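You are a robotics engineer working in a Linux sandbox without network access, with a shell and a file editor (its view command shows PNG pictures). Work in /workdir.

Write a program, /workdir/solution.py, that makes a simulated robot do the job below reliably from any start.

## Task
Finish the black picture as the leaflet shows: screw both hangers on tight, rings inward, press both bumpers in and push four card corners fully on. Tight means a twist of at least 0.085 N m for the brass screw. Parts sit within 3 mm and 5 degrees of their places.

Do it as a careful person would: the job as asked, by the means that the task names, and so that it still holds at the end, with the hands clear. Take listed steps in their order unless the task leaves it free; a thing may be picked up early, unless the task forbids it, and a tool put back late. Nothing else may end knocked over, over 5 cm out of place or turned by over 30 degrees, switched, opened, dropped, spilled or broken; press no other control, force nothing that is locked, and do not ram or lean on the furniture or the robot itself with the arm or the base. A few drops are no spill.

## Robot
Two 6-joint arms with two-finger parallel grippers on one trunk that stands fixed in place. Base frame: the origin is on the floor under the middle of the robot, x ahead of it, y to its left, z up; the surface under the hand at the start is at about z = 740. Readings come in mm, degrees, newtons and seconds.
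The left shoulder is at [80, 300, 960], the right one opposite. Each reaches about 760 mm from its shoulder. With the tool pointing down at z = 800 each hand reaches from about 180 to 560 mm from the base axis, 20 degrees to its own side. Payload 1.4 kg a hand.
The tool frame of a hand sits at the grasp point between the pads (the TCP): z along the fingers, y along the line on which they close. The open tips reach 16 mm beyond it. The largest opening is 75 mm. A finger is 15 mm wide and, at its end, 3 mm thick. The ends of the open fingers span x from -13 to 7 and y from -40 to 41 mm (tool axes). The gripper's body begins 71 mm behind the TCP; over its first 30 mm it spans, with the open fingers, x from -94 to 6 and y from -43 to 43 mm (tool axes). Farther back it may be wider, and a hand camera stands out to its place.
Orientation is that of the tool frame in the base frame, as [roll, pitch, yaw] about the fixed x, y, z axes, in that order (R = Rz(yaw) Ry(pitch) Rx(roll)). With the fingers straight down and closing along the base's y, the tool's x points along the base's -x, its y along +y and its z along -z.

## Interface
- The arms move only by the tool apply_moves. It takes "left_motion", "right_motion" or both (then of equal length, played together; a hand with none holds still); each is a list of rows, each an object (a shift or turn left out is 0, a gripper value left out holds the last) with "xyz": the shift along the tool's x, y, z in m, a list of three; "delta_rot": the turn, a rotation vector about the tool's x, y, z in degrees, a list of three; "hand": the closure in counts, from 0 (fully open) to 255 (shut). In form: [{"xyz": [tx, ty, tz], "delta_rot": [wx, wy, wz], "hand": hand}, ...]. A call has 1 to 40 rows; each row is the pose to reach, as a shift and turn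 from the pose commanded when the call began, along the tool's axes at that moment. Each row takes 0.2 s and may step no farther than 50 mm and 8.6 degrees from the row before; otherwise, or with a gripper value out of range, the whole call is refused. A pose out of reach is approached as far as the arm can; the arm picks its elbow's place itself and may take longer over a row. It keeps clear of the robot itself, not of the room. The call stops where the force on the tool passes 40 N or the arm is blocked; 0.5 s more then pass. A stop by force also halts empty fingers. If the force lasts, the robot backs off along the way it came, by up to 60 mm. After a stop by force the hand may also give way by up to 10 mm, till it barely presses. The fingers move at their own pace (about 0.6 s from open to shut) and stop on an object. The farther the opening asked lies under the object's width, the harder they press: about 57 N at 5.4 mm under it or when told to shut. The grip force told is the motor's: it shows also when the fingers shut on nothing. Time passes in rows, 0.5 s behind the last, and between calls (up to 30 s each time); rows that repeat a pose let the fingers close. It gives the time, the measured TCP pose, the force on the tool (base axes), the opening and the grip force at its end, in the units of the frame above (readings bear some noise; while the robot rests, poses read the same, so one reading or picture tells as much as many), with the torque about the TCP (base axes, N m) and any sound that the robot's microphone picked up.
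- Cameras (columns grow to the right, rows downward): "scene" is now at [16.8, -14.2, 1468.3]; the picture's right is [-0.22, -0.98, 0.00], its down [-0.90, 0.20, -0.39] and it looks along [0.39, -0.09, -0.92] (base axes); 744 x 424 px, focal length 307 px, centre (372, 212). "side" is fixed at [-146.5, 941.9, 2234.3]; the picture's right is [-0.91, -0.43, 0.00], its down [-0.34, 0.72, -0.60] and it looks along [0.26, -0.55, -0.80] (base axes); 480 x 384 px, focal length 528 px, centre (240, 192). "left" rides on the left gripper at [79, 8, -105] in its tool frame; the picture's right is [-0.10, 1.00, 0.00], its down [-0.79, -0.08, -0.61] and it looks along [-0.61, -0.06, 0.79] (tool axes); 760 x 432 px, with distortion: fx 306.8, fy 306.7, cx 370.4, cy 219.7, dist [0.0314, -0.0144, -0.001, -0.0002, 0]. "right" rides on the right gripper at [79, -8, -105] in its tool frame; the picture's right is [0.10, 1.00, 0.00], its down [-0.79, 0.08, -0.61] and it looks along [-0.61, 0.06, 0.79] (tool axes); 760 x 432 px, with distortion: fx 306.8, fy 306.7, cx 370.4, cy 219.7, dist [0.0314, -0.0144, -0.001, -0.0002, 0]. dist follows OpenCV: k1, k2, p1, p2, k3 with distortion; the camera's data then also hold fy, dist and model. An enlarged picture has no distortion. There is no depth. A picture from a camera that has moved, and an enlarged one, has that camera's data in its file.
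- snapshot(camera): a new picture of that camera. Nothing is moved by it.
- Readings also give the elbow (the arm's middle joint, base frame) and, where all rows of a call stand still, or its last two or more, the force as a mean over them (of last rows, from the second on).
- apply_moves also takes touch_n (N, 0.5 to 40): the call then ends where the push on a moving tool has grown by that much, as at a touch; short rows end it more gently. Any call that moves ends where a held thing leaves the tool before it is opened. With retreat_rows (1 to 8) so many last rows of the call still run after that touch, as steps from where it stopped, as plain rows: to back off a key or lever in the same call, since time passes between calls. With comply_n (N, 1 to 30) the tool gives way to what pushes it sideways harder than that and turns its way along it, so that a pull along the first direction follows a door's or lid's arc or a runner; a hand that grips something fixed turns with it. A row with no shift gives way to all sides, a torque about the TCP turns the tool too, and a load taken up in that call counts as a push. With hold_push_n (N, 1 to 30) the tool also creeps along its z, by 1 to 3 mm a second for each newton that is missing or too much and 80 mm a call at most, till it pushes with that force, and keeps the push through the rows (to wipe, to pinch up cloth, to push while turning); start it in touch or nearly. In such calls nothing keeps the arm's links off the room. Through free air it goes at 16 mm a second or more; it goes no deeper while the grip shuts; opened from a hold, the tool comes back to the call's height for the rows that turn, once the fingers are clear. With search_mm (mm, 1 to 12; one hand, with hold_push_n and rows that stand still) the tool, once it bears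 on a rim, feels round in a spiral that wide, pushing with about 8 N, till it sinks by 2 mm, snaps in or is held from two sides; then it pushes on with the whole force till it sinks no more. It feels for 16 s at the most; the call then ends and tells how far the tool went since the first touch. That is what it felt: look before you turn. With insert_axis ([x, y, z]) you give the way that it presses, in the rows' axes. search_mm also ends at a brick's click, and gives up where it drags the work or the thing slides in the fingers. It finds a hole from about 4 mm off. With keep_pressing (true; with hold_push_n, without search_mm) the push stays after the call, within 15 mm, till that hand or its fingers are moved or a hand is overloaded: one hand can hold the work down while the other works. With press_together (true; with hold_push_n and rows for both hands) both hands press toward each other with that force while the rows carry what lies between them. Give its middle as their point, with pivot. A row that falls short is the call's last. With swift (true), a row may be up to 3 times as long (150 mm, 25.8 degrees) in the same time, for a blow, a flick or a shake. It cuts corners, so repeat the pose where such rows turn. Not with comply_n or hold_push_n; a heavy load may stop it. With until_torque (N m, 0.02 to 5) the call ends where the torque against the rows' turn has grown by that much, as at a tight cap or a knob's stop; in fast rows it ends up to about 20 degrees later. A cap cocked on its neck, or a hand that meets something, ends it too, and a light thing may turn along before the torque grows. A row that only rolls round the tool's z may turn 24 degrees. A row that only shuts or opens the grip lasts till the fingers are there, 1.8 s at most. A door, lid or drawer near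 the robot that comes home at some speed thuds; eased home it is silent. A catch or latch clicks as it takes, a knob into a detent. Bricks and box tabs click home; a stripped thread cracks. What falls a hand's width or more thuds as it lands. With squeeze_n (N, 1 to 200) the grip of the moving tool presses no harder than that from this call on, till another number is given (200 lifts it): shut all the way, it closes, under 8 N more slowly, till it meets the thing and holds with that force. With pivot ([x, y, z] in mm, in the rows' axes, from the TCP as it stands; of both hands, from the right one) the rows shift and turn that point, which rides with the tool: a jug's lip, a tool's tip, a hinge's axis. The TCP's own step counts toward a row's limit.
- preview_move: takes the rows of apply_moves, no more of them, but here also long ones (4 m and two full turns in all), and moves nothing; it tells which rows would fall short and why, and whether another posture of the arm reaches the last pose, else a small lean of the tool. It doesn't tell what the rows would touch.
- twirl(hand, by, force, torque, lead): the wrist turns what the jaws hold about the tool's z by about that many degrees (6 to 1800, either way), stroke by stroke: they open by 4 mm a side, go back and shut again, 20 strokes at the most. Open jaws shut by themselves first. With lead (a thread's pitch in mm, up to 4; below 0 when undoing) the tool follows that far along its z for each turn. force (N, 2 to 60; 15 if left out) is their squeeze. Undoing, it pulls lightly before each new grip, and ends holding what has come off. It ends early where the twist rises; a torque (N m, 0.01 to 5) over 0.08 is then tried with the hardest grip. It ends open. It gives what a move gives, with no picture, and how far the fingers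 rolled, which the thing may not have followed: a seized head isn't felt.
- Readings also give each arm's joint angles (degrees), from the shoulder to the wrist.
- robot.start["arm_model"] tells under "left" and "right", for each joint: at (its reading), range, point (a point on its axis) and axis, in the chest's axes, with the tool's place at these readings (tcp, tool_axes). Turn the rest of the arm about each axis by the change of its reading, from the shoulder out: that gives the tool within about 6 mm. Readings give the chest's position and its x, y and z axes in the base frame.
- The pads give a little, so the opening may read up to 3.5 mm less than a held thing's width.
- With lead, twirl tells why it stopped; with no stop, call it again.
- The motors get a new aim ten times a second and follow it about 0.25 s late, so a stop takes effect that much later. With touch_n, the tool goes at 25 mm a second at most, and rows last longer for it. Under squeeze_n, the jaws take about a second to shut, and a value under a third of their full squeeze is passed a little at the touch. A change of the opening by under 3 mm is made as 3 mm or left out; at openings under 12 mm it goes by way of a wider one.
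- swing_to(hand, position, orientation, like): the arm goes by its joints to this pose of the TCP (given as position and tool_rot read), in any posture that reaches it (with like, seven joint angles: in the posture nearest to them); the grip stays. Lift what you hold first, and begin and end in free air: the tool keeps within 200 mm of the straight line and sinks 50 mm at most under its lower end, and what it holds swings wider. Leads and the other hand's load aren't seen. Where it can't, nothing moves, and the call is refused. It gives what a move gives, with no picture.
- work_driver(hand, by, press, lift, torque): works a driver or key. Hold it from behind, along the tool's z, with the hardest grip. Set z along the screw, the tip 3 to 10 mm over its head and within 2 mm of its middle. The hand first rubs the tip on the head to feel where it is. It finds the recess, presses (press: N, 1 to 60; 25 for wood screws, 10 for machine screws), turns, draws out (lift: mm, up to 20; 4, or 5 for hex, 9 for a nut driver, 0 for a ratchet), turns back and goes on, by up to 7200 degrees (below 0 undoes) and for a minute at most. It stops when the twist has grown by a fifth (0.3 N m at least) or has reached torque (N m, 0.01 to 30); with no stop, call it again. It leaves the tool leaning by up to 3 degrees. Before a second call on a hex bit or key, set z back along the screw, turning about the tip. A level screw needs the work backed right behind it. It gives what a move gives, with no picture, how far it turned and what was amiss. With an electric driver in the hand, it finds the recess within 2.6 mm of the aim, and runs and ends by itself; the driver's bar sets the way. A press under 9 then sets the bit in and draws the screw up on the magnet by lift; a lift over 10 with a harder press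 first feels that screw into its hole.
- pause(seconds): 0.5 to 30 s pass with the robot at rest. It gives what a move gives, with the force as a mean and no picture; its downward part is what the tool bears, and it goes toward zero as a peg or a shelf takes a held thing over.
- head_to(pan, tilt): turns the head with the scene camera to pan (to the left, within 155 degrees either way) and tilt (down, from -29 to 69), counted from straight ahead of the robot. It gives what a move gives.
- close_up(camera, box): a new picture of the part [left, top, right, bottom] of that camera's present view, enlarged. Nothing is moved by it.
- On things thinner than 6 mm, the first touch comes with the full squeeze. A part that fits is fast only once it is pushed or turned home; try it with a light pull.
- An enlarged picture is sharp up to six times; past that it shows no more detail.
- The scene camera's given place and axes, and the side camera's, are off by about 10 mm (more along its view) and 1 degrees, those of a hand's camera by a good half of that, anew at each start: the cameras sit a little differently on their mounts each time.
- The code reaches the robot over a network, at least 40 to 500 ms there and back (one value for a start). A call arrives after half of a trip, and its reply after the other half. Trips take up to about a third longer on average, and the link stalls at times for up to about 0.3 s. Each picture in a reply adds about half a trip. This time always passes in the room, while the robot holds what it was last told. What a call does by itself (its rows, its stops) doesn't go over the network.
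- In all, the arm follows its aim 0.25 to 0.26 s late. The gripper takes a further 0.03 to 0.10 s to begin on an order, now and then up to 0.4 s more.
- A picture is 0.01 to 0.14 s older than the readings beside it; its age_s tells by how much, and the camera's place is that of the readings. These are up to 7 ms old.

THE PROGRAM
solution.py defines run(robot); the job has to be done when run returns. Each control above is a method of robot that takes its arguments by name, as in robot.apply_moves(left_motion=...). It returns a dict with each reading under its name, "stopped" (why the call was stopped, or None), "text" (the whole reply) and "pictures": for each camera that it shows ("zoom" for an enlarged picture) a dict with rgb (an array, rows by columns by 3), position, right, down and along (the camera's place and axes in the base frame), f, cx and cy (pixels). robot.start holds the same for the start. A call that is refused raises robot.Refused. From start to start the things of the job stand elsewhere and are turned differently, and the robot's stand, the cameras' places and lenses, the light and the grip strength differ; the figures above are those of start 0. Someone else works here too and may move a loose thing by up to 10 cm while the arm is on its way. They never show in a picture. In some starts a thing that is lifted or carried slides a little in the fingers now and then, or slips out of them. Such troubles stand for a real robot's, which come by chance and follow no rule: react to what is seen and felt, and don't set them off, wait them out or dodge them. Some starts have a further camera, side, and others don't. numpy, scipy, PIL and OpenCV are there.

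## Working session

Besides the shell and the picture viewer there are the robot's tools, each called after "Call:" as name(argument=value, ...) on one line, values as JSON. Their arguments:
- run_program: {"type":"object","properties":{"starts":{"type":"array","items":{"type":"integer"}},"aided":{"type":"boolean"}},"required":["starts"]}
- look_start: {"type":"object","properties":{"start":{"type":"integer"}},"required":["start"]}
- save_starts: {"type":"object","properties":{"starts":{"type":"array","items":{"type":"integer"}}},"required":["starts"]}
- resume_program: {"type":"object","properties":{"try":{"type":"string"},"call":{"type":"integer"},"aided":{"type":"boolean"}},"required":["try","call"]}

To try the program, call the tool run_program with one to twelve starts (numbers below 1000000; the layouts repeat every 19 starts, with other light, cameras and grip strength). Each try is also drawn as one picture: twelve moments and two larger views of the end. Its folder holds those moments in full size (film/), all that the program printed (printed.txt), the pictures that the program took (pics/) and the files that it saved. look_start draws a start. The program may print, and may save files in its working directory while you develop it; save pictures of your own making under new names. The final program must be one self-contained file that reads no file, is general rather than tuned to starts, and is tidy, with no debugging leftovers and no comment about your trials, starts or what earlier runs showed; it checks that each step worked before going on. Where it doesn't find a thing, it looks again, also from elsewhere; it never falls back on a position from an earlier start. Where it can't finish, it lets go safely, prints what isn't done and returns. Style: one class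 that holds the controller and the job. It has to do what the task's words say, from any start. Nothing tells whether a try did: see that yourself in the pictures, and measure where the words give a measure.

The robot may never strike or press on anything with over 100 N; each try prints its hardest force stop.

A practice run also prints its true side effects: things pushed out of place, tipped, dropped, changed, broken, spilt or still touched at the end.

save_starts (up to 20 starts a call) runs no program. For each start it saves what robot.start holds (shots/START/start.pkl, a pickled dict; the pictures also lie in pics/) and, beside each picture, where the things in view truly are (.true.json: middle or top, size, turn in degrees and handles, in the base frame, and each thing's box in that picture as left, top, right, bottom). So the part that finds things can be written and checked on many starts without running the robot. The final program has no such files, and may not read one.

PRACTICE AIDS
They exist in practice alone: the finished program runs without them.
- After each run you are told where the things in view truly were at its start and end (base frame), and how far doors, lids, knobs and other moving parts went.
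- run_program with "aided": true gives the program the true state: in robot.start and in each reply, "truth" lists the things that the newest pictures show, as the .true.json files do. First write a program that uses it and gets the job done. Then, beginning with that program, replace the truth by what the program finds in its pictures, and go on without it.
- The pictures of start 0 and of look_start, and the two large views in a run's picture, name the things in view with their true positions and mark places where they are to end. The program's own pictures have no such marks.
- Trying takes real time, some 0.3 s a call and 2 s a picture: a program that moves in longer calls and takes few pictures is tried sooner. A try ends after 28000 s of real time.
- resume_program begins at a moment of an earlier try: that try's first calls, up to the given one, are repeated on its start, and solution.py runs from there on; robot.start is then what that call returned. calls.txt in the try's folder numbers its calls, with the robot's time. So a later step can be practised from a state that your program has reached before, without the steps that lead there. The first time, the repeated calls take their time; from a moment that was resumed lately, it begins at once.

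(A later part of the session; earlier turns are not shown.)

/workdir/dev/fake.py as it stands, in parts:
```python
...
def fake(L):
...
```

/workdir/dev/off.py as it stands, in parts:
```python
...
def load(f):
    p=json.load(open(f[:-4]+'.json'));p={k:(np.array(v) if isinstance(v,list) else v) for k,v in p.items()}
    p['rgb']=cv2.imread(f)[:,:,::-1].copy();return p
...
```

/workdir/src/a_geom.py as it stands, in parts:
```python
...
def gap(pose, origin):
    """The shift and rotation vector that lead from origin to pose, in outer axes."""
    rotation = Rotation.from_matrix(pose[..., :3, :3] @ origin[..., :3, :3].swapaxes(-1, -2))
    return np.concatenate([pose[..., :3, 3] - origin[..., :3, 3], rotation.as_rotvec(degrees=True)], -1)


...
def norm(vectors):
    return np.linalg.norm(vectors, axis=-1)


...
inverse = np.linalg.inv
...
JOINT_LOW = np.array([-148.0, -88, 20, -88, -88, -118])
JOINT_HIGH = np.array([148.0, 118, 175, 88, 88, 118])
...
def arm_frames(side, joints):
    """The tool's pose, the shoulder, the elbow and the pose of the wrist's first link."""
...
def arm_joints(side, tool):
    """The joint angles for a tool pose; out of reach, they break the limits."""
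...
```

View /tmp/m.png

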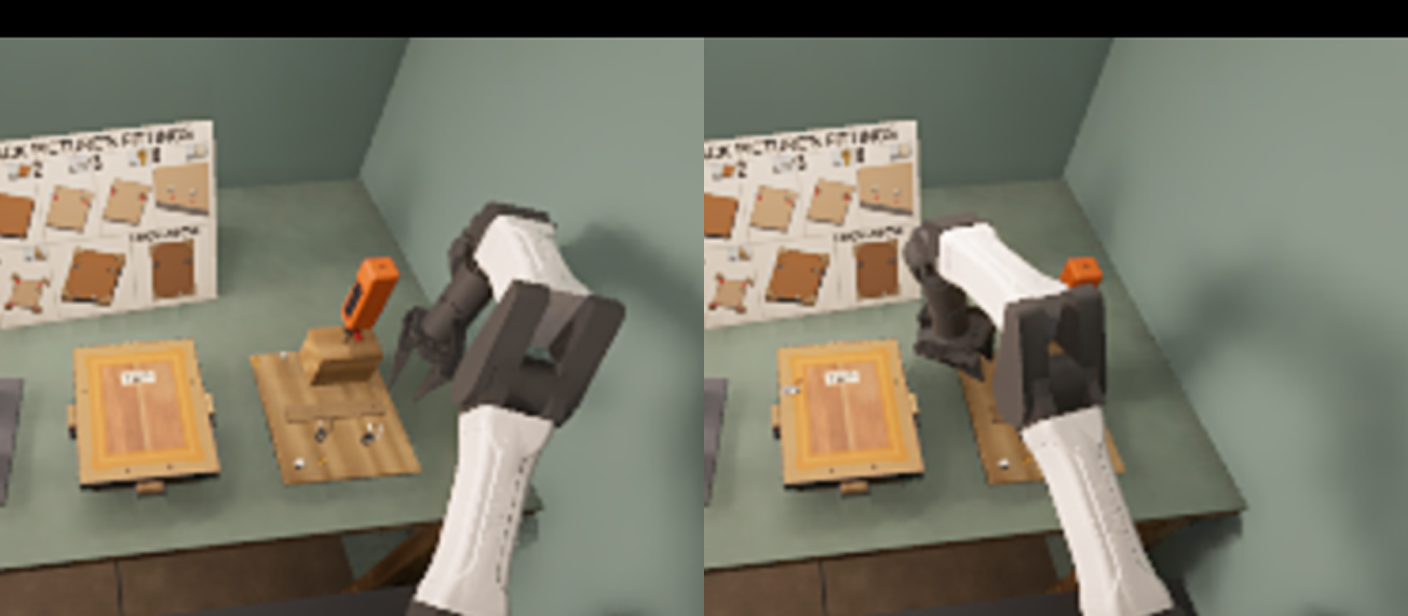

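```bash
cd /workdir && cat > dev/drift.py <<'E'
exec(open('dev/fake.py').read())
def drift(d):
    M=pickle.load(open(f'runs/{d}/moves.pkl','rb'));D={1:np.eye(4),-1:np.eye(4)};prev={}
    for m in M:
        s=m['side'];FK=lambda j:arm_frames(s,j)[0]
        if s in prev:
            if np.allclose(m['a0'],prev[s]['j1']): D[s]=np.eye(4)
            else: D[s]=D[s]@FK(np.clip(prev[s]['aims'][-1],JOINT_LOW+.3,JOINT_HIGH-.3))@inverse(FK(m['a0']))
        m['true']=arm_joints(s,D[s]@FK(m['aims'][-1]))-m['j1'];m['D']=gap(D[s]@FK(m['aims'][-1]),FK(m['aims'][-1]));prev[s]=m
    return M
if len(sys.argv)>2:
  for m in drift(sys.argv[1]):
    if int(sys.argv[2])<=m['call']<=int(sys.argv[3]): print(m['call'],m['side'],m['by'],len(m['aims']),m['j1'].round(),'lag',(m['aims'][-1]-m['j1']).round(1),'true',m['true'].round(1),'D',m['D'].round(1))
E
python3 dev/drift.py 055_start142 0 203 | grep " -1 " | grep -v pinch
```

```text
1 -1 travel 11 [-52. -22. 112.  84.  -0.  20.] lag [-0.1 -0.   0.1 -0.1 -0.   0. ] true [-0.1 -0.   0.1 -0.1 -0.   0. ] D [0. 0. 0. 0. 0. 0.]
27 -1 travel 29 [ 45.  37.  71.  61. -28. 101.] lag [ 0.3  0.5  0.5 -0.1 -0.6  0.1] true [ 0.1  0.5 -0.1  0.2 -0.4  0.3] D [ 1.4 -0.2  2.1  0.3  0.  -0.1]
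30 -1 travel 11 [ 16.  32.  80.  52.  26. 105.] lag [ 0.1 -0.6  0.4 -1.   0.7 -0.4] true [-0.  -0.5  0.2 -0.2  0.1 -0.1] D [-1.6 -2.9 -1.2 -0.8  0.5  0. ]
32 -1 travel 12 [ 28.   4. 111.  33.  -3.  36.] lag [ 0.  -0.3  0.4 -0.3  0.1 -0.3] true [ 0.2 -0.3  0.1 -0.1 -0.1 -0.5] D [ 0.2  1.   1.3 -0.  -0.1 -0.1]
34 -1 travel 13 [ 49.  34.  84.  50. -38. -45.] lag [ 0.2  0.3  0.1 -0.2 -0.5  0. ] true [ 0.2  0.6 -0.6  0.4 -0.4 -0.3] D [ 0.7  1.5  1.2  0.2  0.1 -0.2]
36 -1 travel 12 [ 22.  41.  60.  69.  10. -61.] lag [-0.2  0.2  0.2  0.1  0.3 -0.1] true [-0.1  0.3 -0.   0.2  0.1 -0.2] D [ 0.4  0.3  0.5 -0.1 -0.1 -0.1]
38 -1 travel 9 [ 41.  51.  46.  80. -22. -98.] lag [ 0.2  0.2 -0.1 -0.  -0.3 -0.2] true [ 0.2  0.1  0.2 -0.1 -0.3 -0.3] D [-0.7 -0.5 -0.6 -0.2  0.1 -0. ]
40 -1 travel 19 [-53. -23. 113.  84.   0.  21.] lag [ 0.5  0.3 -0.5  0.2 -0.1 -0.5] true [ 0.  -0.  -0.1  0.1  0.1 -0.2] D [-1.3  0.3 -0.6 -0.  -0.2 -0.1]
71 -1 travel 14 [-27.  60.  49.  75.   5.  -6.] lag [ 0.4 -0.   0.2  0.2  0.6 -0.4] true [ 0.1  0.8 -1.9  1.3  0.4 -0.4] D [ 1.8 -3.7  1.8 -0.3 -0.1 -0.2]
73 -1 glide 7 [-26.  55.  70.  61.   6.  -6.] lag [ 0.2  0.6  0.6 -1.1  0.1 -0. ] true [ 0.2  0.5 -0.2 -0.   0.3 -0.3] D [ 0.4  0.9  3.9  0.4  0.2 -0.2]
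75 -1 glide 6 [-26.  56.  70.  61.   6.  -6.] lag [ 0.3  1.9  0.8 -2.   0.2  0.3] true [ 0.4  2.   0.4 -1.8  0.3  0.2] D [ 1.7  0.3  0.5  0.1 -0.2 -0. ]
78 -1 glide 3 [-26.  56.  69.  62.   6.  -5.] lag [ 0.2  0.2  0.4 -0.8 -0.2 -0.3] true [ 0.5  1.9  0.4 -2.4 -0.1  0.1] D [  1.5   1.5 -13.3   0.2  -0.    0.6]
91 -1 glide 7 [-26.  56.  69.  60.   7.  -5.] lag [ 0.4  1.3  1.2 -1.3 -0.8 -0.5] true [ 0.8  3.   1.6 -3.4 -0.7 -0.6] D [  1.3   2.8 -15.    0.1  -0.1   0.3]
93 -1 travel 14 [-52. -23. 116.  81.   0.  20.] lag [-0.4  0.4 -3.7  3.4 -0.3  0. ] true [-0.  -0.3  0.2  0.2 -0.2 -0.1] D [  0.9   0.9 -15.2   0.1  -0.1   0.3]
97 -1 travel 12 [-16.  19. 119.  17. -18. -38.] lag [-0.3 -1.6 -1.7  3.2 -0.2  0.1] true [ 0.1  0.2 -0.2 -0.1 -0.1 -0. ] D [  1.1   2.7 -14.9   0.1  -0.1   0.3]
99 -1 glide 6 [-18.  29. 122.   3. -17. -36.] lag [-0.5 -1.9 -0.7  2.9 -0.   0.2] true [-0.1  0.6 -0.  -0.2  0.   0. ] D [  1.2   2.8 -15.    0.1  -0.1   0.3]
101 -1 glide 5 [-18.  29. 121.   2. -17. -35.] lag [-0.6 -0.4  0.   1.4  0.1  0.1] true [-0.2  2.1  0.5 -1.7  0.2 -0.1] D [  1.3   2.8 -15.    0.1  -0.1   0.3]
106 -1 glide 5 [-18.  29. 121.   6. -17. -36.] lag [ 0.2 -2.2 -0.6  1.6 -0.1 -0. ] true [ 0.1 -0.6 -0.2  0.1 -0.2 -0.2] D [ -1.5   0.3 -10.7   0.2   0.4  -0.2]
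109 -1 glide 7 [-18.  29. 121.   4. -17. -35.] lag [ 0.   0.5 -0.2  0.2  0.1  0.3] true [ 0.   0.3 -0.1  0.1  0.1  0.3] D [ 0.5 -0.1  1.  -0.  -0.3 -0. ]
114 -1 glide 6 [-18.  24. 120.   9. -17. -35.] lag [ 0.4 -0.2 -0.6  0.6 -0.5 -0.4] true [ 0.4 -0.4 -0.5  0.4 -0.5 -0.5] D [ 0.4 -0.   1.  -0.  -0.3 -0. ]
116 -1 travel 21 [ 51.  34.  85.  46. -26. -71.] lag [ 0.3 -0.3  0.8 -0.2 -0.3 -0.1] true [ 0.2  0.3 -0.1  0.2 -0.4 -0.1] D [ 2.3  1.  -0.4 -0.1 -0.1 -0.2]
118 -1 glide 6 [ 51.  34.  90.  40. -26. -70.] lag [-0.2  0.4 -0.3  0.   0.3  0.1] true [-0.2  0.4 -0.1 -0.   0.1  0.1] D [-0.2 -1.2 -0.6 -0.3 -0.1  0. ]
119 -1 touch_down 1 [ 51.  34.  90.  40. -26. -70.] lag [-0.1  0.4  0.5 -0.5  0.2  0.1] true [-0.1  0.4  0.1 -0.3  0.1  0.1] D [ 1.2  0.7  1.7  0.1 -0.2 -0. ]
120 -1 touch_down 1 [ 51.  35.  90.  40. -26. -70.] lag [-0.2  0.5  0.6 -0.7  0.2  0.2] true [-0.2  0.5  0.2 -0.5  0.1  0.2] D [ 1.2  0.7  1.7  0.1 -0.2 -0. ]
121 -1 touch_down 1 [ 51.  35.  90.  40. -26. -70.] lag [-0.1  0.5  0.8 -0.9  0.2  0.1] true [-0.1  0.5  0.4 -0.7  0.1  0.1] D [ 1.2  0.7  1.7  0.1 -0.2 -0. ]
122 -1 let_go 2 [ 51.  35.  90.  40. -26. -70.] lag [-0.1  0.4  0.8 -0.9  0.   0.2] true [-0.1  0.4  0.4 -0.7 -0.1  0.2] D [ 1.2  0.7  1.7  0.1 -0.2 -0. ]
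123 -1 glide 6 [ 51.  32.  87.  45. -26. -70.] lag [ 0.2 -0.3 -0.2  0.1 -0.3 -0.4] true [ 0.2 -0.3 -0.6  0.3 -0.4 -0.4] D [ 1.   0.7  1.7  0.1 -0.2 -0. ]
124 -1 travel 19 [-53. -23. 113.  84.   0.  20.] lag [ 0.5  0.6 -0.7  0.2 -0.1 -0.3] true [ 0.1  0.1 -0.2  0.2  0.2 -0.2] D [-1.4  1.5 -0.9  0.1 -0.3 -0.2]
162 -1 travel 18 [ 1. 43. 75. 32. -0. -2.] lag [ 0.3 -0.1  0.6 -0.6  0.1 -0.1] true [ 0.1  0.3 -0.4 -0.1  0.1 -0. ] D [ 2.4 -2.2  1.3 -0.  -0.1 -0.1]
164 -1 glide 7 [ 2. 49. 80. 21. -1. -3.] lag [ 0.1  0.3  0.3 -0.5 -0.5 -0.1] true [ 0.3  0.3  0.2 -0.3 -0.5 -0.3] D [ 0.1  1.6  0.7  0.  -0.   0. ]
166 -1 travel 17 [-51. -23. 113.  84.  -0.  20.] lag [-0.6  0.5 -0.5  0.3  0.2  0.6] true [-0.3 -0.2 -0.   0.3  0.2  0.1] D [-0.3  2.5 -0.3 -0.2 -0.2 -0.1]
170 -1 travel 25 [ 16.  46.  71.  52. -18. 103.] lag [ 0.4  0.2  0.2 -0.2 -0.1  0.3] true [ 0.1  0.3 -0.2 -0.  -0.3  0.4] D [ 1.4 -2.8  1.4 -0.1 -0.1 -0.2]
173 -1 travel 10 [  9.  66.  43.  78. -23.  67.] lag [-0.1  0.7 -1.8  0.8 -0.1 -0.5] true [-0.2  0.7 -1.8  0.9 -0.2 -0.2] D [-0.5 -1.2  0.2 -0.2  0.3  0.1]
175 -1 travel 11 [  8.  71.  32.  76. -27.  22.] lag [-0.  -0.6  1.3  1.4 -0.1 -0.4] true [-0.   0.2 -1.1  2.5 -0.2 -0.4] D [ 2.9  0.1  3.2  0.  -0.5 -0.1]
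177 -1 travel 9 [ 2. 43. 73. 48. -2. 54.] lag [-0.3  0.1  2.6 -3.2  0.4  0.4] true [-0.2 -0.2  1.6 -0.2  0.2  0.2] D [-6.4  0.5  6.1 -0.2  1.6 -0.1]
179 -1 travel 6 [ 10.  63.  48.  69. -17.  44.] lag [ 0.1  1.3 -4.7  1.7 -0.7 -0.2] true [ 0.2  0.6 -1.7  0.8 -0.5 -0.2] D [-7.8 -0.4 -6.9 -0.   1.4  0. ]
181 -1 glide 6 [  6.  67.  50.  64. -17.  45.] lag [-0.2  1.  -3.2  0.9 -0.1  0.1] true [-0.1  0.3 -0.2 -0.1 -0.1  0.1] D [-9.  -0.4 -6.8 -0.   1.4  0. ]
183 -1 glide 6 [  5.  71.  44.  68. -16.  43.] lag [-0.2  2.3 -3.9  0.5  0.9  0.1] true [-0.2  1.2  0.1 -0.9  1.   0.1] D [-9.4 -0.4 -6.9 -0.   1.4  0. ]
185 -1 glide 3 [  5.  71.  44.  68. -16.  43.] lag [ 0.1  1.5 -4.9  2.1  0.7 -0.2] true [ 0.1  0.4 -0.9  0.6  0.8 -0.2] D [-9.1 -0.4 -6.9 -0.   1.4  0. ]
186 -1 glide 7 [  5.  72.  43.  68. -16.  43.] lag [-0.2  1.9 -3.2  0.4  0.7  0.2] true [-0.2  0.8  0.8 -1.1  0.8  0.2] D [-9.4 -0.4 -6.9 -0.   1.4  0. ]
187 -1 travel 19 [-52. -22. 111.  86.  -1.  20.] lag [-0.1 -0.6  0.9 -1.3  1.3 -0.4] true [ 0.1 -0.  -0.1 -0.1  0.2 -0.5] D [-3.  -0.4  3.2 -0.   1.4  0. ]
192 -1 travel 21 [ 15.  67.  45.  73. -24.  66.] lag [ 0.2  0.1  0.6 -0.3  0.1 -0.1] true [-0.1  0.7 -0.9  0.3 -0.3  0.2] D [ 3.2 -3.   1.4 -0.3 -0.2 -0. ]
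194 -1 travel 9 [ 1. 69. 29. 74. -8. 53.] lag [ 0.2  0.3  1.4  7.9  0.2 -0.3] true [-0.   1.2 -0.9  9.   0.1 -0.3] D [ 1.8 -1.9  1.4 -0.1 -0.2 -0.2]
196 -1 travel 6 [ 4. 57. 55. 58. -6. 50.] lag [ 0.3 -2.8  1.6 -1.5  0.4  0. ] true [ 0.1 -2.5  0.7 -1.1  0.3  0. ] D [ 1.9 -1.9  1.5 -0.1 -0.2 -0.2]
198 -1 travel 19 [-55. -23. 113.  83.   3.  23.] lag [ 2.9  0.9 -1.   1.4 -2.3 -3.7] true [-0.2 -0.3  0.3  0.   0.3 -0.7] D [-1.6 -2.1 -3.3  0.3 -2.6  0.1]
202 -1 travel 24 [ 12.  43.  73.  53. -19.  93.] lag [ 0.2  3.  -0.9  1.2 -0.3 -0. ] true [ 0.1  0.7 -0.3  0.2 -0.5  0.3] D [ 4.7 -0.4 16.3  0.3 -2.6  0.1]
```

```bash
cd /workdir && cat > /tmp/t.py <<'E'
exec(open('dev/drift.py').read())
for d in sorted(glob.glob('runs/05[345]_*')):
    M=drift(d[5:]);T=[m for m in M if m['by']=='travel'];P=[m for m in T if abs(m['j1'][1]+22)<4 and abs(m['j1'][3]-84)<5];O=[m for m in T if not any(m is p for p in P)]
    f=lambda L,k:np.array([np.abs(m['true'] if k else m['aims'][-1]-m['j1']).max() for m in L])
    print(d,'park true max',f(P,1).max().round(1),'last',f(P,1)[-2:].round(1),'| other: lag',np.percentile(f(O,0),(50,90,100)).round(1),'true',np.percentile(f(O,1),(50,90,100)).round(1),'| big D',[(m['call'],round(norm(m['D'][:3]))) for m in T if norm(m['D'][:3])>8][:9])
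    print('      big true',[(m['call'],m['j1'][1:4].round().tolist(),m['true'][:5].round(1).tolist()) for m in T if np.abs(m['true']).max()>2.2][:6])
E
python3 /tmp/t.py | cut -c1-420; grep -n "\.aim\b" src/*.py | grep -v d_motion
```

```text
runs/053_start137 park true max 0.7 last [0.4 0.5] | other: lag [ 0.5  0.9 23.5] true [ 0.4  0.8 23.7] | big D [(120, 8)]
      big true [(156, [36.0, 77.0, 57.0], [-1.9, 7.5, -4.4, 5.1, 12.3]), (356, [22.0, 75.0, 32.0], [0.3, -1.7, -1.0, -2.6, -0.6]), (396, [30.0, 66.0, 37.0], [0.0, -0.9, -1.1, -2.5, 0.8])]
runs/053_start140 park true max 0.8 last [0.4 0.3] | other: lag [0.6 0.9 3.1] true [0.5 0.7 3.3] | big D []
      big true [(337, [33.0, 66.0, 20.0], [-0.1, -0.8, -1.7, -2.8, -0.1]), (376, [12.0, 95.0, 11.0], [-0.3, -1.6, -1.0, -3.2, 0.0]), (411, [16.0, 96.0, 8.0], [-0.2, -0.9, -1.0, -3.3, 0.5])]
runs/053_start141 park true max 1.2 last [0.7 0.5] | other: lag [ 0.6  2.1 65.4] true [ 0.6  2.1 65.2] | big D [(23, 12), (25, 13), (27, 12)]
      big true [(25, [68.0, 18.0, 76.0], [-0.2, 0.5, -4.5, 1.3, 0.1]), (27, [69.0, 14.0, 78.0], [-12.4, -11.1, 18.9, -13.1, 30.5]), (221, [16.0, 80.0, 38.0], [0.4, -1.5, -0.8, -2.5, -0.5]), (226, [51.0, 45.0, 76.0], [0.0, 2.0, -3.0, 1.8, 0.1]), (260, [4.0, 95.0, 36.0], [0.2, -1.1, -0.5, -3.0, -0.2]), (297, [28.0, 69.0, 42.0], [-0.0, -0.9, -0.8, -2.3, 1.0])]
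runs/053_start151 park true max 0.7 last [0.4 0.5] | other: lag [0.6 1.  1.9] true [0.5 0.8 1.9] | big D []
      big true []
runs/054_start144 park true max 1.7 last [0.3 1. ] | other: lag [0.7 1.8 3.4] true [0.6 0.9 2.7] | big D []
      big true [(300, [2.0, 94.0, 42.0], [0.1, -1.5, -0.1, -2.4, -0.2]), (335, [10.0, 90.0, 41.0], [-0.3, -1.1, 0.1, -2.7, 0.7])]
runs/054_start146 park true max 1.7 last [1.3 1.1] | other: lag [0.7 1.4 2.5] true [0.5 1.3 2.1] | big D []
      big true []
runs/054_start150 park true max 1.0 last [0.5 0.4] | other: lag [0.7 1.3 3. ] true [0.5 0.9 3.2] | big D []
      big true [(283, [30.0, 62.0, 34.0], [0.1, -1.0, -0.8, -2.8, -0.2]), (317, [3.0, 97.0, 27.0], [0.0, -1.7, -0.5, -3.2, 0.3]), (352, [-3.0, 109.0, 22.0], [-0.0, -1.4, -0.9, -2.4, -0.0])]
runs/054_start156 park true max 1.5 last [0.5 0.6] | other: lag [0.7 1.6 4.2] true [0.6 0.9 3.6] | big D [(691, 11)]
      big true [(26, [62.0, 29.0, 76.0], [-0.3, 1.9, -3.6, 2.3, 0.6]), (366, [19.0, 80.0, 30.0], [-0.0, -1.4, -1.3, -2.2, -0.2]), (405, [5.0, 97.0, 28.0], [-0.2, -1.0, -1.1, -2.8, -0.1]), (441, [29.0, 70.0, 33.0], [0.0, -0.9, -0.9, -2.7, 0.7])]
runs/055_start134 park true max 1.1 last [1.1 0.8] | other: lag [0.7 2.2 3.5] true [0.5 1.  3. ] | big D []
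      big true [(250, [31.0, 63.0, 37.0], [0.1, -1.4, -0.5, -2.9, -0.1]), (288, [11.0, 90.0, 28.0], [-0.1, -1.6, -0.5, -3.0, -0.1]), (293, [66.0, 24.0, 66.0], [-0.3, 1.0, -2.5, 1.0, -0.3]), (324, [22.0, 80.0, 27.0], [-0.2, -0.7, -1.1, -2.8, 0.6])]
runs/055_start138 park true max 0.7 last [0.6 0.7] | other: lag [0.7 1.4 3.8] true [0.6 1.3 3.5] | big D []
      big true [(303, [31.0, 64.0, 28.0], [0.0, -2.1, -0.2, -3.4, 0.0]), (343, [12.0, 92.0, 19.0], [-0.1, -1.5, -0.6, -3.5, 0.0]), (378, [34.0, 66.0, 23.0], [-0.1, -0.7, -1.6, -2.4, 0.5]), (520, [68.0, 36.0, 50.0], [0.1, 1.6, -2.8, 1.2, -0.2])]
runs/055_start142 park true max 0.8 last [0.5 0.4] | other: lag [0.6 2.  7.9] true [0.5 1.7 9. ] | big D [(93, 15), (97, 15), (177, 9), (179, 10), (202, 17)]
      big true [(175, [71.0, 32.0, 76.0], [-0.0, 0.2, -1.1, 2.5, -0.2]), (194, [69.0, 29.0, 74.0], [-0.0, 1.2, -0.9, 9.0, 0.1]), (196, [57.0, 55.0, 58.0], [0.1, -2.5, 0.7, -1.1, 0.3]), (386, [8.0, 93.0, 24.0], [0.1, -1.4, -1.0, -2.4, -0.3]), (421, [19.0, 83.0, 24.0], [0.0, -0.8, -1.4, -2.4, 0.3])]
runs/055_start145 park true max 0.9 last [0.5 0.5] | other: lag [0.5 0.8 2.5] true [0.5 0.7 2.4] | big D []
      big true [(234, [1.0, 94.0, 42.0], [-0.1, -1.2, -0.7, -2.4, -0.1]), (270, [9.0, 90.0, 40.0], [-0.0, -0.8, -0.9, -2.2, 0.5])]
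runs/055_start147 park true max 1.0 last [0.5 0.3] | other: lag [0.6 1.4 2.5] true [0.5 1.2 2.6] | big D []
      big true [(295, [29.0, 64.0, 33.0], [-0.0, -0.9, -1.6, -2.2, -0.1]), (334, [9.0, 89.0, 30.0], [-0.1, -1.8, -0.7, -2.6, 0.2])]
runs/055_start148 park true max 1.1 last [0.6 0.4] | other: lag [0.7 1.6 3. ] true [0.5 1.1 3. ] | big D []
      big true [(296, [25.0, 66.0, 39.0], [0.2, -2.1, 0.1, -3.0, -0.6]), (336, [9.0, 89.0, 33.0], [-0.1, -1.3, -1.1, -2.5, -0.0]), (646, [65.0, 29.0, 77.0], [0.0, 1.8, -2.9, 1.6, 0.3])]
runs/055_start149 park true max 1.5 last [0.6 0.5] | other: lag [0.7 1.3 2.7] true [0.5 1.  2.7] | big D []
      big true [(237, [26.0, 66.0, 42.0], [0.0, -1.1, -0.7, -2.3, -0.5]), (283, [2.0, 96.0, 36.0], [-0.1, -1.3, -0.8, -2.7, -0.1]), (325, [4.0, 99.0, 32.0], [-0.1, -1.1, -0.7, -2.4, 0.6])]
runs/055_start165 park true max 1.6 last [0.6 1.1] | other: lag [0.8 1.4 3.4] true [0.5 1.1 4.7] | big D []
      big true [(12, [44.0, 45.0, 73.0], [-0.2, 1.8, -3.2, 1.5, 0.2]), (327, [3.0, 91.0, 52.0], [-0.3, -1.8, 0.5, -2.7, 0.2]), (581, [74.0, 26.0, 58.0], [-0.1, 2.1, -4.7, 1.9, -0.4])]
src/j_driver.py:37:        self.send(arm, np.array([arm.aim] * 2))
```

```bash
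cd /workdir && cat src/j_driver.py
```

```text
    # ------------------------------------------------------------ the driver

    def driver_hold(self):
        """The arm, hold and tool pose with which the driver gets from its block to both screws."""
        driver, choices = self.driver, []
        heads = np.array([self.picture @ shift(*hole, z) for hole in SCREW_HOLES for z in (0, 15)])
        for arm in self.arms:
            at_work = self.hold_ease(arm, driver, heads, DRIVER.holds, ROUND)[0].min(0)
            for hold, ease in zip(DRIVER.holds, at_work):
                for tool in driver.pose @ DRIVER.alike @ inverse(hold.grip) if ease > 0 else ():
                    way = np.array([tool, tool @ shift(z=-55), shift(z=85) @ tool])
                    at_block = self.ease(arm, way, FULL_OPENING, ('driver',)).min()
                    choices.append((min(ease, at_block) + 0.1 * (ease + at_block), arm, hold, tool))
        self.require(choices and max(choice[0] for choice in choices) > 0, 'no hold gets the driver to the screws')
        return max(choices, key=lambda choice: choice[0])

    def take_driver(self):
        """Draws the driver out of its block. Gives the arm that holds it."""
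        if self.driver.pose is None and not self.find_driver(self.look()):
            self.driver.pose = None
            self.require(False, 'the driver is not found')
        driver = self.driver
        _, arm, hold, tool = self.driver_hold()
        self.approach(arm, tool @ shift(z=np.array([-90.0, -75, -60, -52])), FULL_OPENING)
        doubt, seen = spread(6, 6, 3, 1, 1, 5), driver.pose
        for distance in (45, 0):
            view = self.look(arm)
            fit = align(view, DRIVER, seen, spread(5, 5, 3, 0.7, 0.7, 4), (10, 6, 3, 2))
            print('   driver', gap(fit.pose, seen), round(fit.score, 2), 'v', view.index, hold.pitch)  # DEV
            if fit.score < 0.5:
                self.lose(driver)
            seen, doubt = merge(seen, doubt, fit, view.pose[:3, 3])
            tool = self.tool_for(DRIVER, seen, hold.grip, tool)
            self.glide(arm, tool @ shift(z=-distance))
        self.settle(arm, tool, (0, 0, 0), 0.8, (1, 1, 1))
        self.set_jaws(arm, 0)
        self.send(arm, np.array([arm.aim] * 2))
        arm.held, arm.hold, arm.grip = driver, hold, inverse(self.tool(arm)) @ seen
        self.require(self.holding(arm), 'the fingers missed the driver')
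        arm.weight = 3.0
        del self.boxes['driver']
        for height in (10, 40, 85):
            self.push(arm, shift(z=height) @ tool, arm.grip[:3, 3], (0, 0, 0))
        return arm

    def stow_driver(self, arm):
        """Puts the driver back into the hole in its block. A touch on the block tells how far off the tip was seen."""
        home = self.driver.pose
        mouth = carry(home, BLOCK_HOLE.middle)
        self.approach(arm, shift(z=np.array([102.0, 94, 86])) @ home @ inverse(arm.grip))
        lookouts = self.find_tip(arm, BLOCK_HOLE, home)
        sight = lookouts[0].view.pose[:3, 3] - mouth if len(lookouts) == 1 else np.array([0, 0, 1.0])
        for step in np.vstack([np.zeros((2, 3)), circle(6, count=6)]):
            tool, tip = shift(*step) @ home @ inverse(arm.grip), arm.grip[:3, 3]
            self.glide(arm, shift(z=77) @ tool, shift(z=72) @ tool)
            self.settle(arm, shift(z=71) @ tool, tip, 1.2)
            for height in (50, 41):
                self.glide(arm, shift(z=height) @ tool, stride=4, learn=0)
                where(self, arm, tool, tip, 'stow')  # DEV
                *aside, over = carry(self.tool(arm), tip) - mouth - step
                if not -9 < over < -1.5:
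                    break
            if over <= -9 and norm(aside) < 15:
                break
            arm.grip = inverse(self.tool(arm)) @ shift(*-sight * np.clip(over, -2, 4) / sight[2]) @ self.tool(arm) @ arm.grip
        else:
            self.glide(arm, shift(z=80) @ tool)
            self.require(False, "the hole in the driver's block is not found")
        self.glide(arm, shift(z=25) @ tool, shift(z=-1) @ tool, stride=10, learn=0)
        where(self, arm, tool, tip, 'stow')  # DEV
        arm.held, arm.weight = None, 0.0
        self.push(arm, self.tool(arm), tip, (0, 0, 0))
        self.set_jaws(arm, FULL_OPENING)
        self.glide(arm, self.tool(arm) @ shift(z=-55), stride=16)
        self.set_box('driver', home, *DRIVER.room)

    def find_tip(self, arm, model, pose):
        """Corrects the driver's grip by where two cameras see its tip, against the round thing that it hangs over.

        Gives the cameras that stay on watch.
        """
        point, high = carry(pose, model.loops[0][0].mean(0)), self.tool(arm)
        doubt, sights, lookouts = spread(6, 6, 4), [], {}
        for looker in [None] + [self.other(arm)] * 3:
            if looker and not (len(sights) < 2 and self.glide(arm, high) and self.watch(looker, high @ arm.grip, point, sights)):
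                break
            lookout = Record(looker=looker, model=model, pose=pose, point=point, tool=self.tool(arm),
                             view=self.look_at(looker, point + (0, 0, 16), 32))
            self.glide(arm, shift(z=0.6 * (point - (high @ arm.grip)[:3, 3])[2]) @ high)
            before, doubt = doubt, self.check_tip(arm, [lookout], doubt, 14, 1)
            if doubt is not before:
                sights.append(unit(point - lookout.view.pose[:3, 3]))
                lookouts[looker is None] = lookout
        return list(lookouts.values())

    def check_tip(self, arm, lookouts, doubt, reach=4, lengthwise=10):
        """Turns the driver's grip till the tip is where the lookouts see it. Gives the doubt left about its place."""
        for lookout in lookouts:
            model, point, tool = lookout.model, lookout.point, self.tool(arm)
            view = self.look_at(lookout.looker, point + (0, 0, 16), 32)
            fit = self.refit(view, model, lookout.pose, 10, spread(3, 3, 3, 0.7, 0.7, 1))
            bits = shift(*carry(fit.pose @ inverse(lookout.pose), point) - point) @ np.array([lookout.tool, tool]) @ arm.grip
            area, error = find_moved([lookout.view, view], [[carry(bit, piece) for piece in BIT.pieces] for bit in bits],
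                                     [carry(fit.pose, piece) for piece in model.pieces], carry(bits[1], (0, 0, 12)), reach)
            sight = unit(point - view.pose[:3, 3])
            level = unit(np.cross(sight, (0, 0, 1)))
            across = np.array([level / 0.25, np.cross(sight, level) / lengthwise])
            print('   tip', across @ error * (0.25, lengthwise), 'sight', sight, round(area), round(float(fit.score), 2), 'v', view.index)  # DEV
            VIEWS[view.index]['fits'].append(('bit', inverse(view.pose) @ shift(*error) @ bits[1], area))  # DEV
            if area > 25 and fit.score * fit.seen > 0.42:
                doubt = inverse(inverse(doubt) + across.T @ across)
                step, lever = doubt @ across.T @ across @ error, tool[:3, :3] @ arm.grip[:3, 3]
                arm.grip = inverse(tool) @ stepped(tool @ arm.grip, np.r_[step, np.degrees(np.cross(lever, step)) / (lever @ lever)])
        return doubt

    def watch(self, arm, bit, point, sights):
        """Takes the hand's camera to where it sees the point under the bit, across the earlier lines of sight."""
        self.set_box('bit', bit, (-30, -30, 0), (30, 30, 230))
        joints, cameras = self.viewpoints(arm, point, (230.0, 280.0, 330.0, 400.0), 22, ('bit',))
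        lines = np.linspace(point, cameras[:, :3, 3], 12, axis=1)
        centres, radii = self.spheres(self.other(arm), self.other(arm).joints)
        clear = (norm(lines[:, :, None] - centres) - radii).min((1, 2), initial=99) > 12
        ways = point - cameras[:, :3, 3]
        merit = (-norm(ways) / 500 - self.effort(arm, joints) / 400 + 0.3 * self.random.random(len(ways))
                 - 2 * ((unit(ways) @ np.reshape(sights or [(0, 0, 1)], (-1, 3)).T)**2).max(1))
        arrived = any(self.travel(arm, goal, FULL_OPENING) for goal in joints[clear][np.argsort(-merit[clear])[:3]])
        del self.boxes['bit']
        return arrived

    def set_bit(self, arm, screw):
        """Sets the bit into the screw's recess under a light push."""
        screw.pose = self.picture @ shift(*screw.seat[:2, 3], (inverse(self.picture) @ screw.pose)[2, 3])
        hold = Record(grip=arm.grip, opening=arm.opening, worth=1, graze=0)
        bit = self.hold_ease(arm, self.driver, [screw.pose @ shift(z=16)], [hold], ROUND)[1][0, 0] @ arm.grip
        for _ in range(2):
            self.approach(arm, shift(z=np.array([40.0, 32, 24])) @ bit @ inverse(arm.grip))
            lookouts, trim = self.find_tip(arm, SCREW_HEAD, screw.pose), np.zeros(2)
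            self.require(lookouts, 'the screw and the bit are not seen')
            for rehearsals in [(1, 1 / 2), (1 / 2,), (1 / 2,)]:
                for height, learn in [(5, learn) for learn in rehearsals] + [(-5.5, 0)]:
                    self.swoop(arm, shift(*trim) @ bit @ inverse(arm.grip), arm.grip[:3, 3], height, learn)
                    if learn < 1:
                        self.check_tip(arm, lookouts, spread(0.7, 0.7, 0.2))
                    miss = (self.tool(arm) @ arm.grip - bit)[:3, 3]
                    print('   over' if learn else 'set', miss, 'trim', trim, '#', self.robot.n); learn < 1 and truth(self, 'shaft')  # DEV
                if norm(miss[:2]) < 1.5:
                    return
                trim = np.clip(trim - 0.4 * miss[:2], -2, 2)
        self.require(False, 'the bit does not find the recess')

    def drive(self, arm, screw):
        """Presses the driver into the screw, which starts it, till its clutch clicks."""
        self.set_bit(arm, screw)
        self.park(self.other(arm))
        tool, tip, force, sunk = self.tool(arm), arm.grip[:3, 3], 5, np.zeros(3)
        if screw.setbacks < 3 and not self.looks_straight(screw.hanger, 4):
            self.withdraw(arm, tool)
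            self.require(False, 'the hanger has turned')
        for _ in range(30):
            self.push(arm, shift(z=sunk[2] - 1) @ tool, tip, (0, 0, -force), hold=6)
            before, sunk = sunk, carry(self.tool(arm), tip) - carry(tool, tip)
            screw.tight = 'click' in self.reply['text']
            if _ < 2 or screw.tight or _ % 6 == 5: where(self, arm, tool, tip, force); truth(self, 'shaft', *['brass'] * screw.tight)  # DEV
            if screw.tight or not self.holding(arm) or norm(sunk[:2]) > 6 or sunk[2] < -SCREW_TRAVEL - 6:
                break
            force = min(force + 2 * (force < 10 or before[2] - sunk[2] < 0.5), 17)
        screw.pose = self.picture @ screw.seat @ shift(z=-SCREW_TRAVEL) if screw.tight else screw.pose
        self.require(self.holding(arm), 'the driver has left the hand')
        self.withdraw(arm, shift(*sunk * (0.5, 0.5, 1)) @ tool)
        truth(self, 'brass', 'hanger')  # DEV
        self.require(screw.tight, 'the driver did not click')

    def withdraw(self, arm, tool):
        """Takes the twist off the bit and lifts it out of the screw, seeing to it that the picture stays down."""
        tip = arm.grip[:3, 3]
        for untwist in (2, 5, 0, 8, -3, 12):
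            slack = stepped(tool @ shift(*tip), (0, 0, 0, 0, 0, untwist)) @ shift(*-tip)
            self.push(arm, slack, tip, (0, 0, -0.5), hold=2)
            where(self, arm, tool, tip, f'untwist {untwist}'); truth(self, 'shaft')  # DEV
            for height in (12, 19, 26):
                self.push(arm, shift(z=height) @ slack, tip, (0, 0, 0), 4)
                where(self, arm, tool, tip, f'up {height}'); truth(self, 'shaft')  # DEV
                if not self.track_picture(5):
                    break
            else:
                return
        self.require(False, 'the bit sticks in the screw')
```

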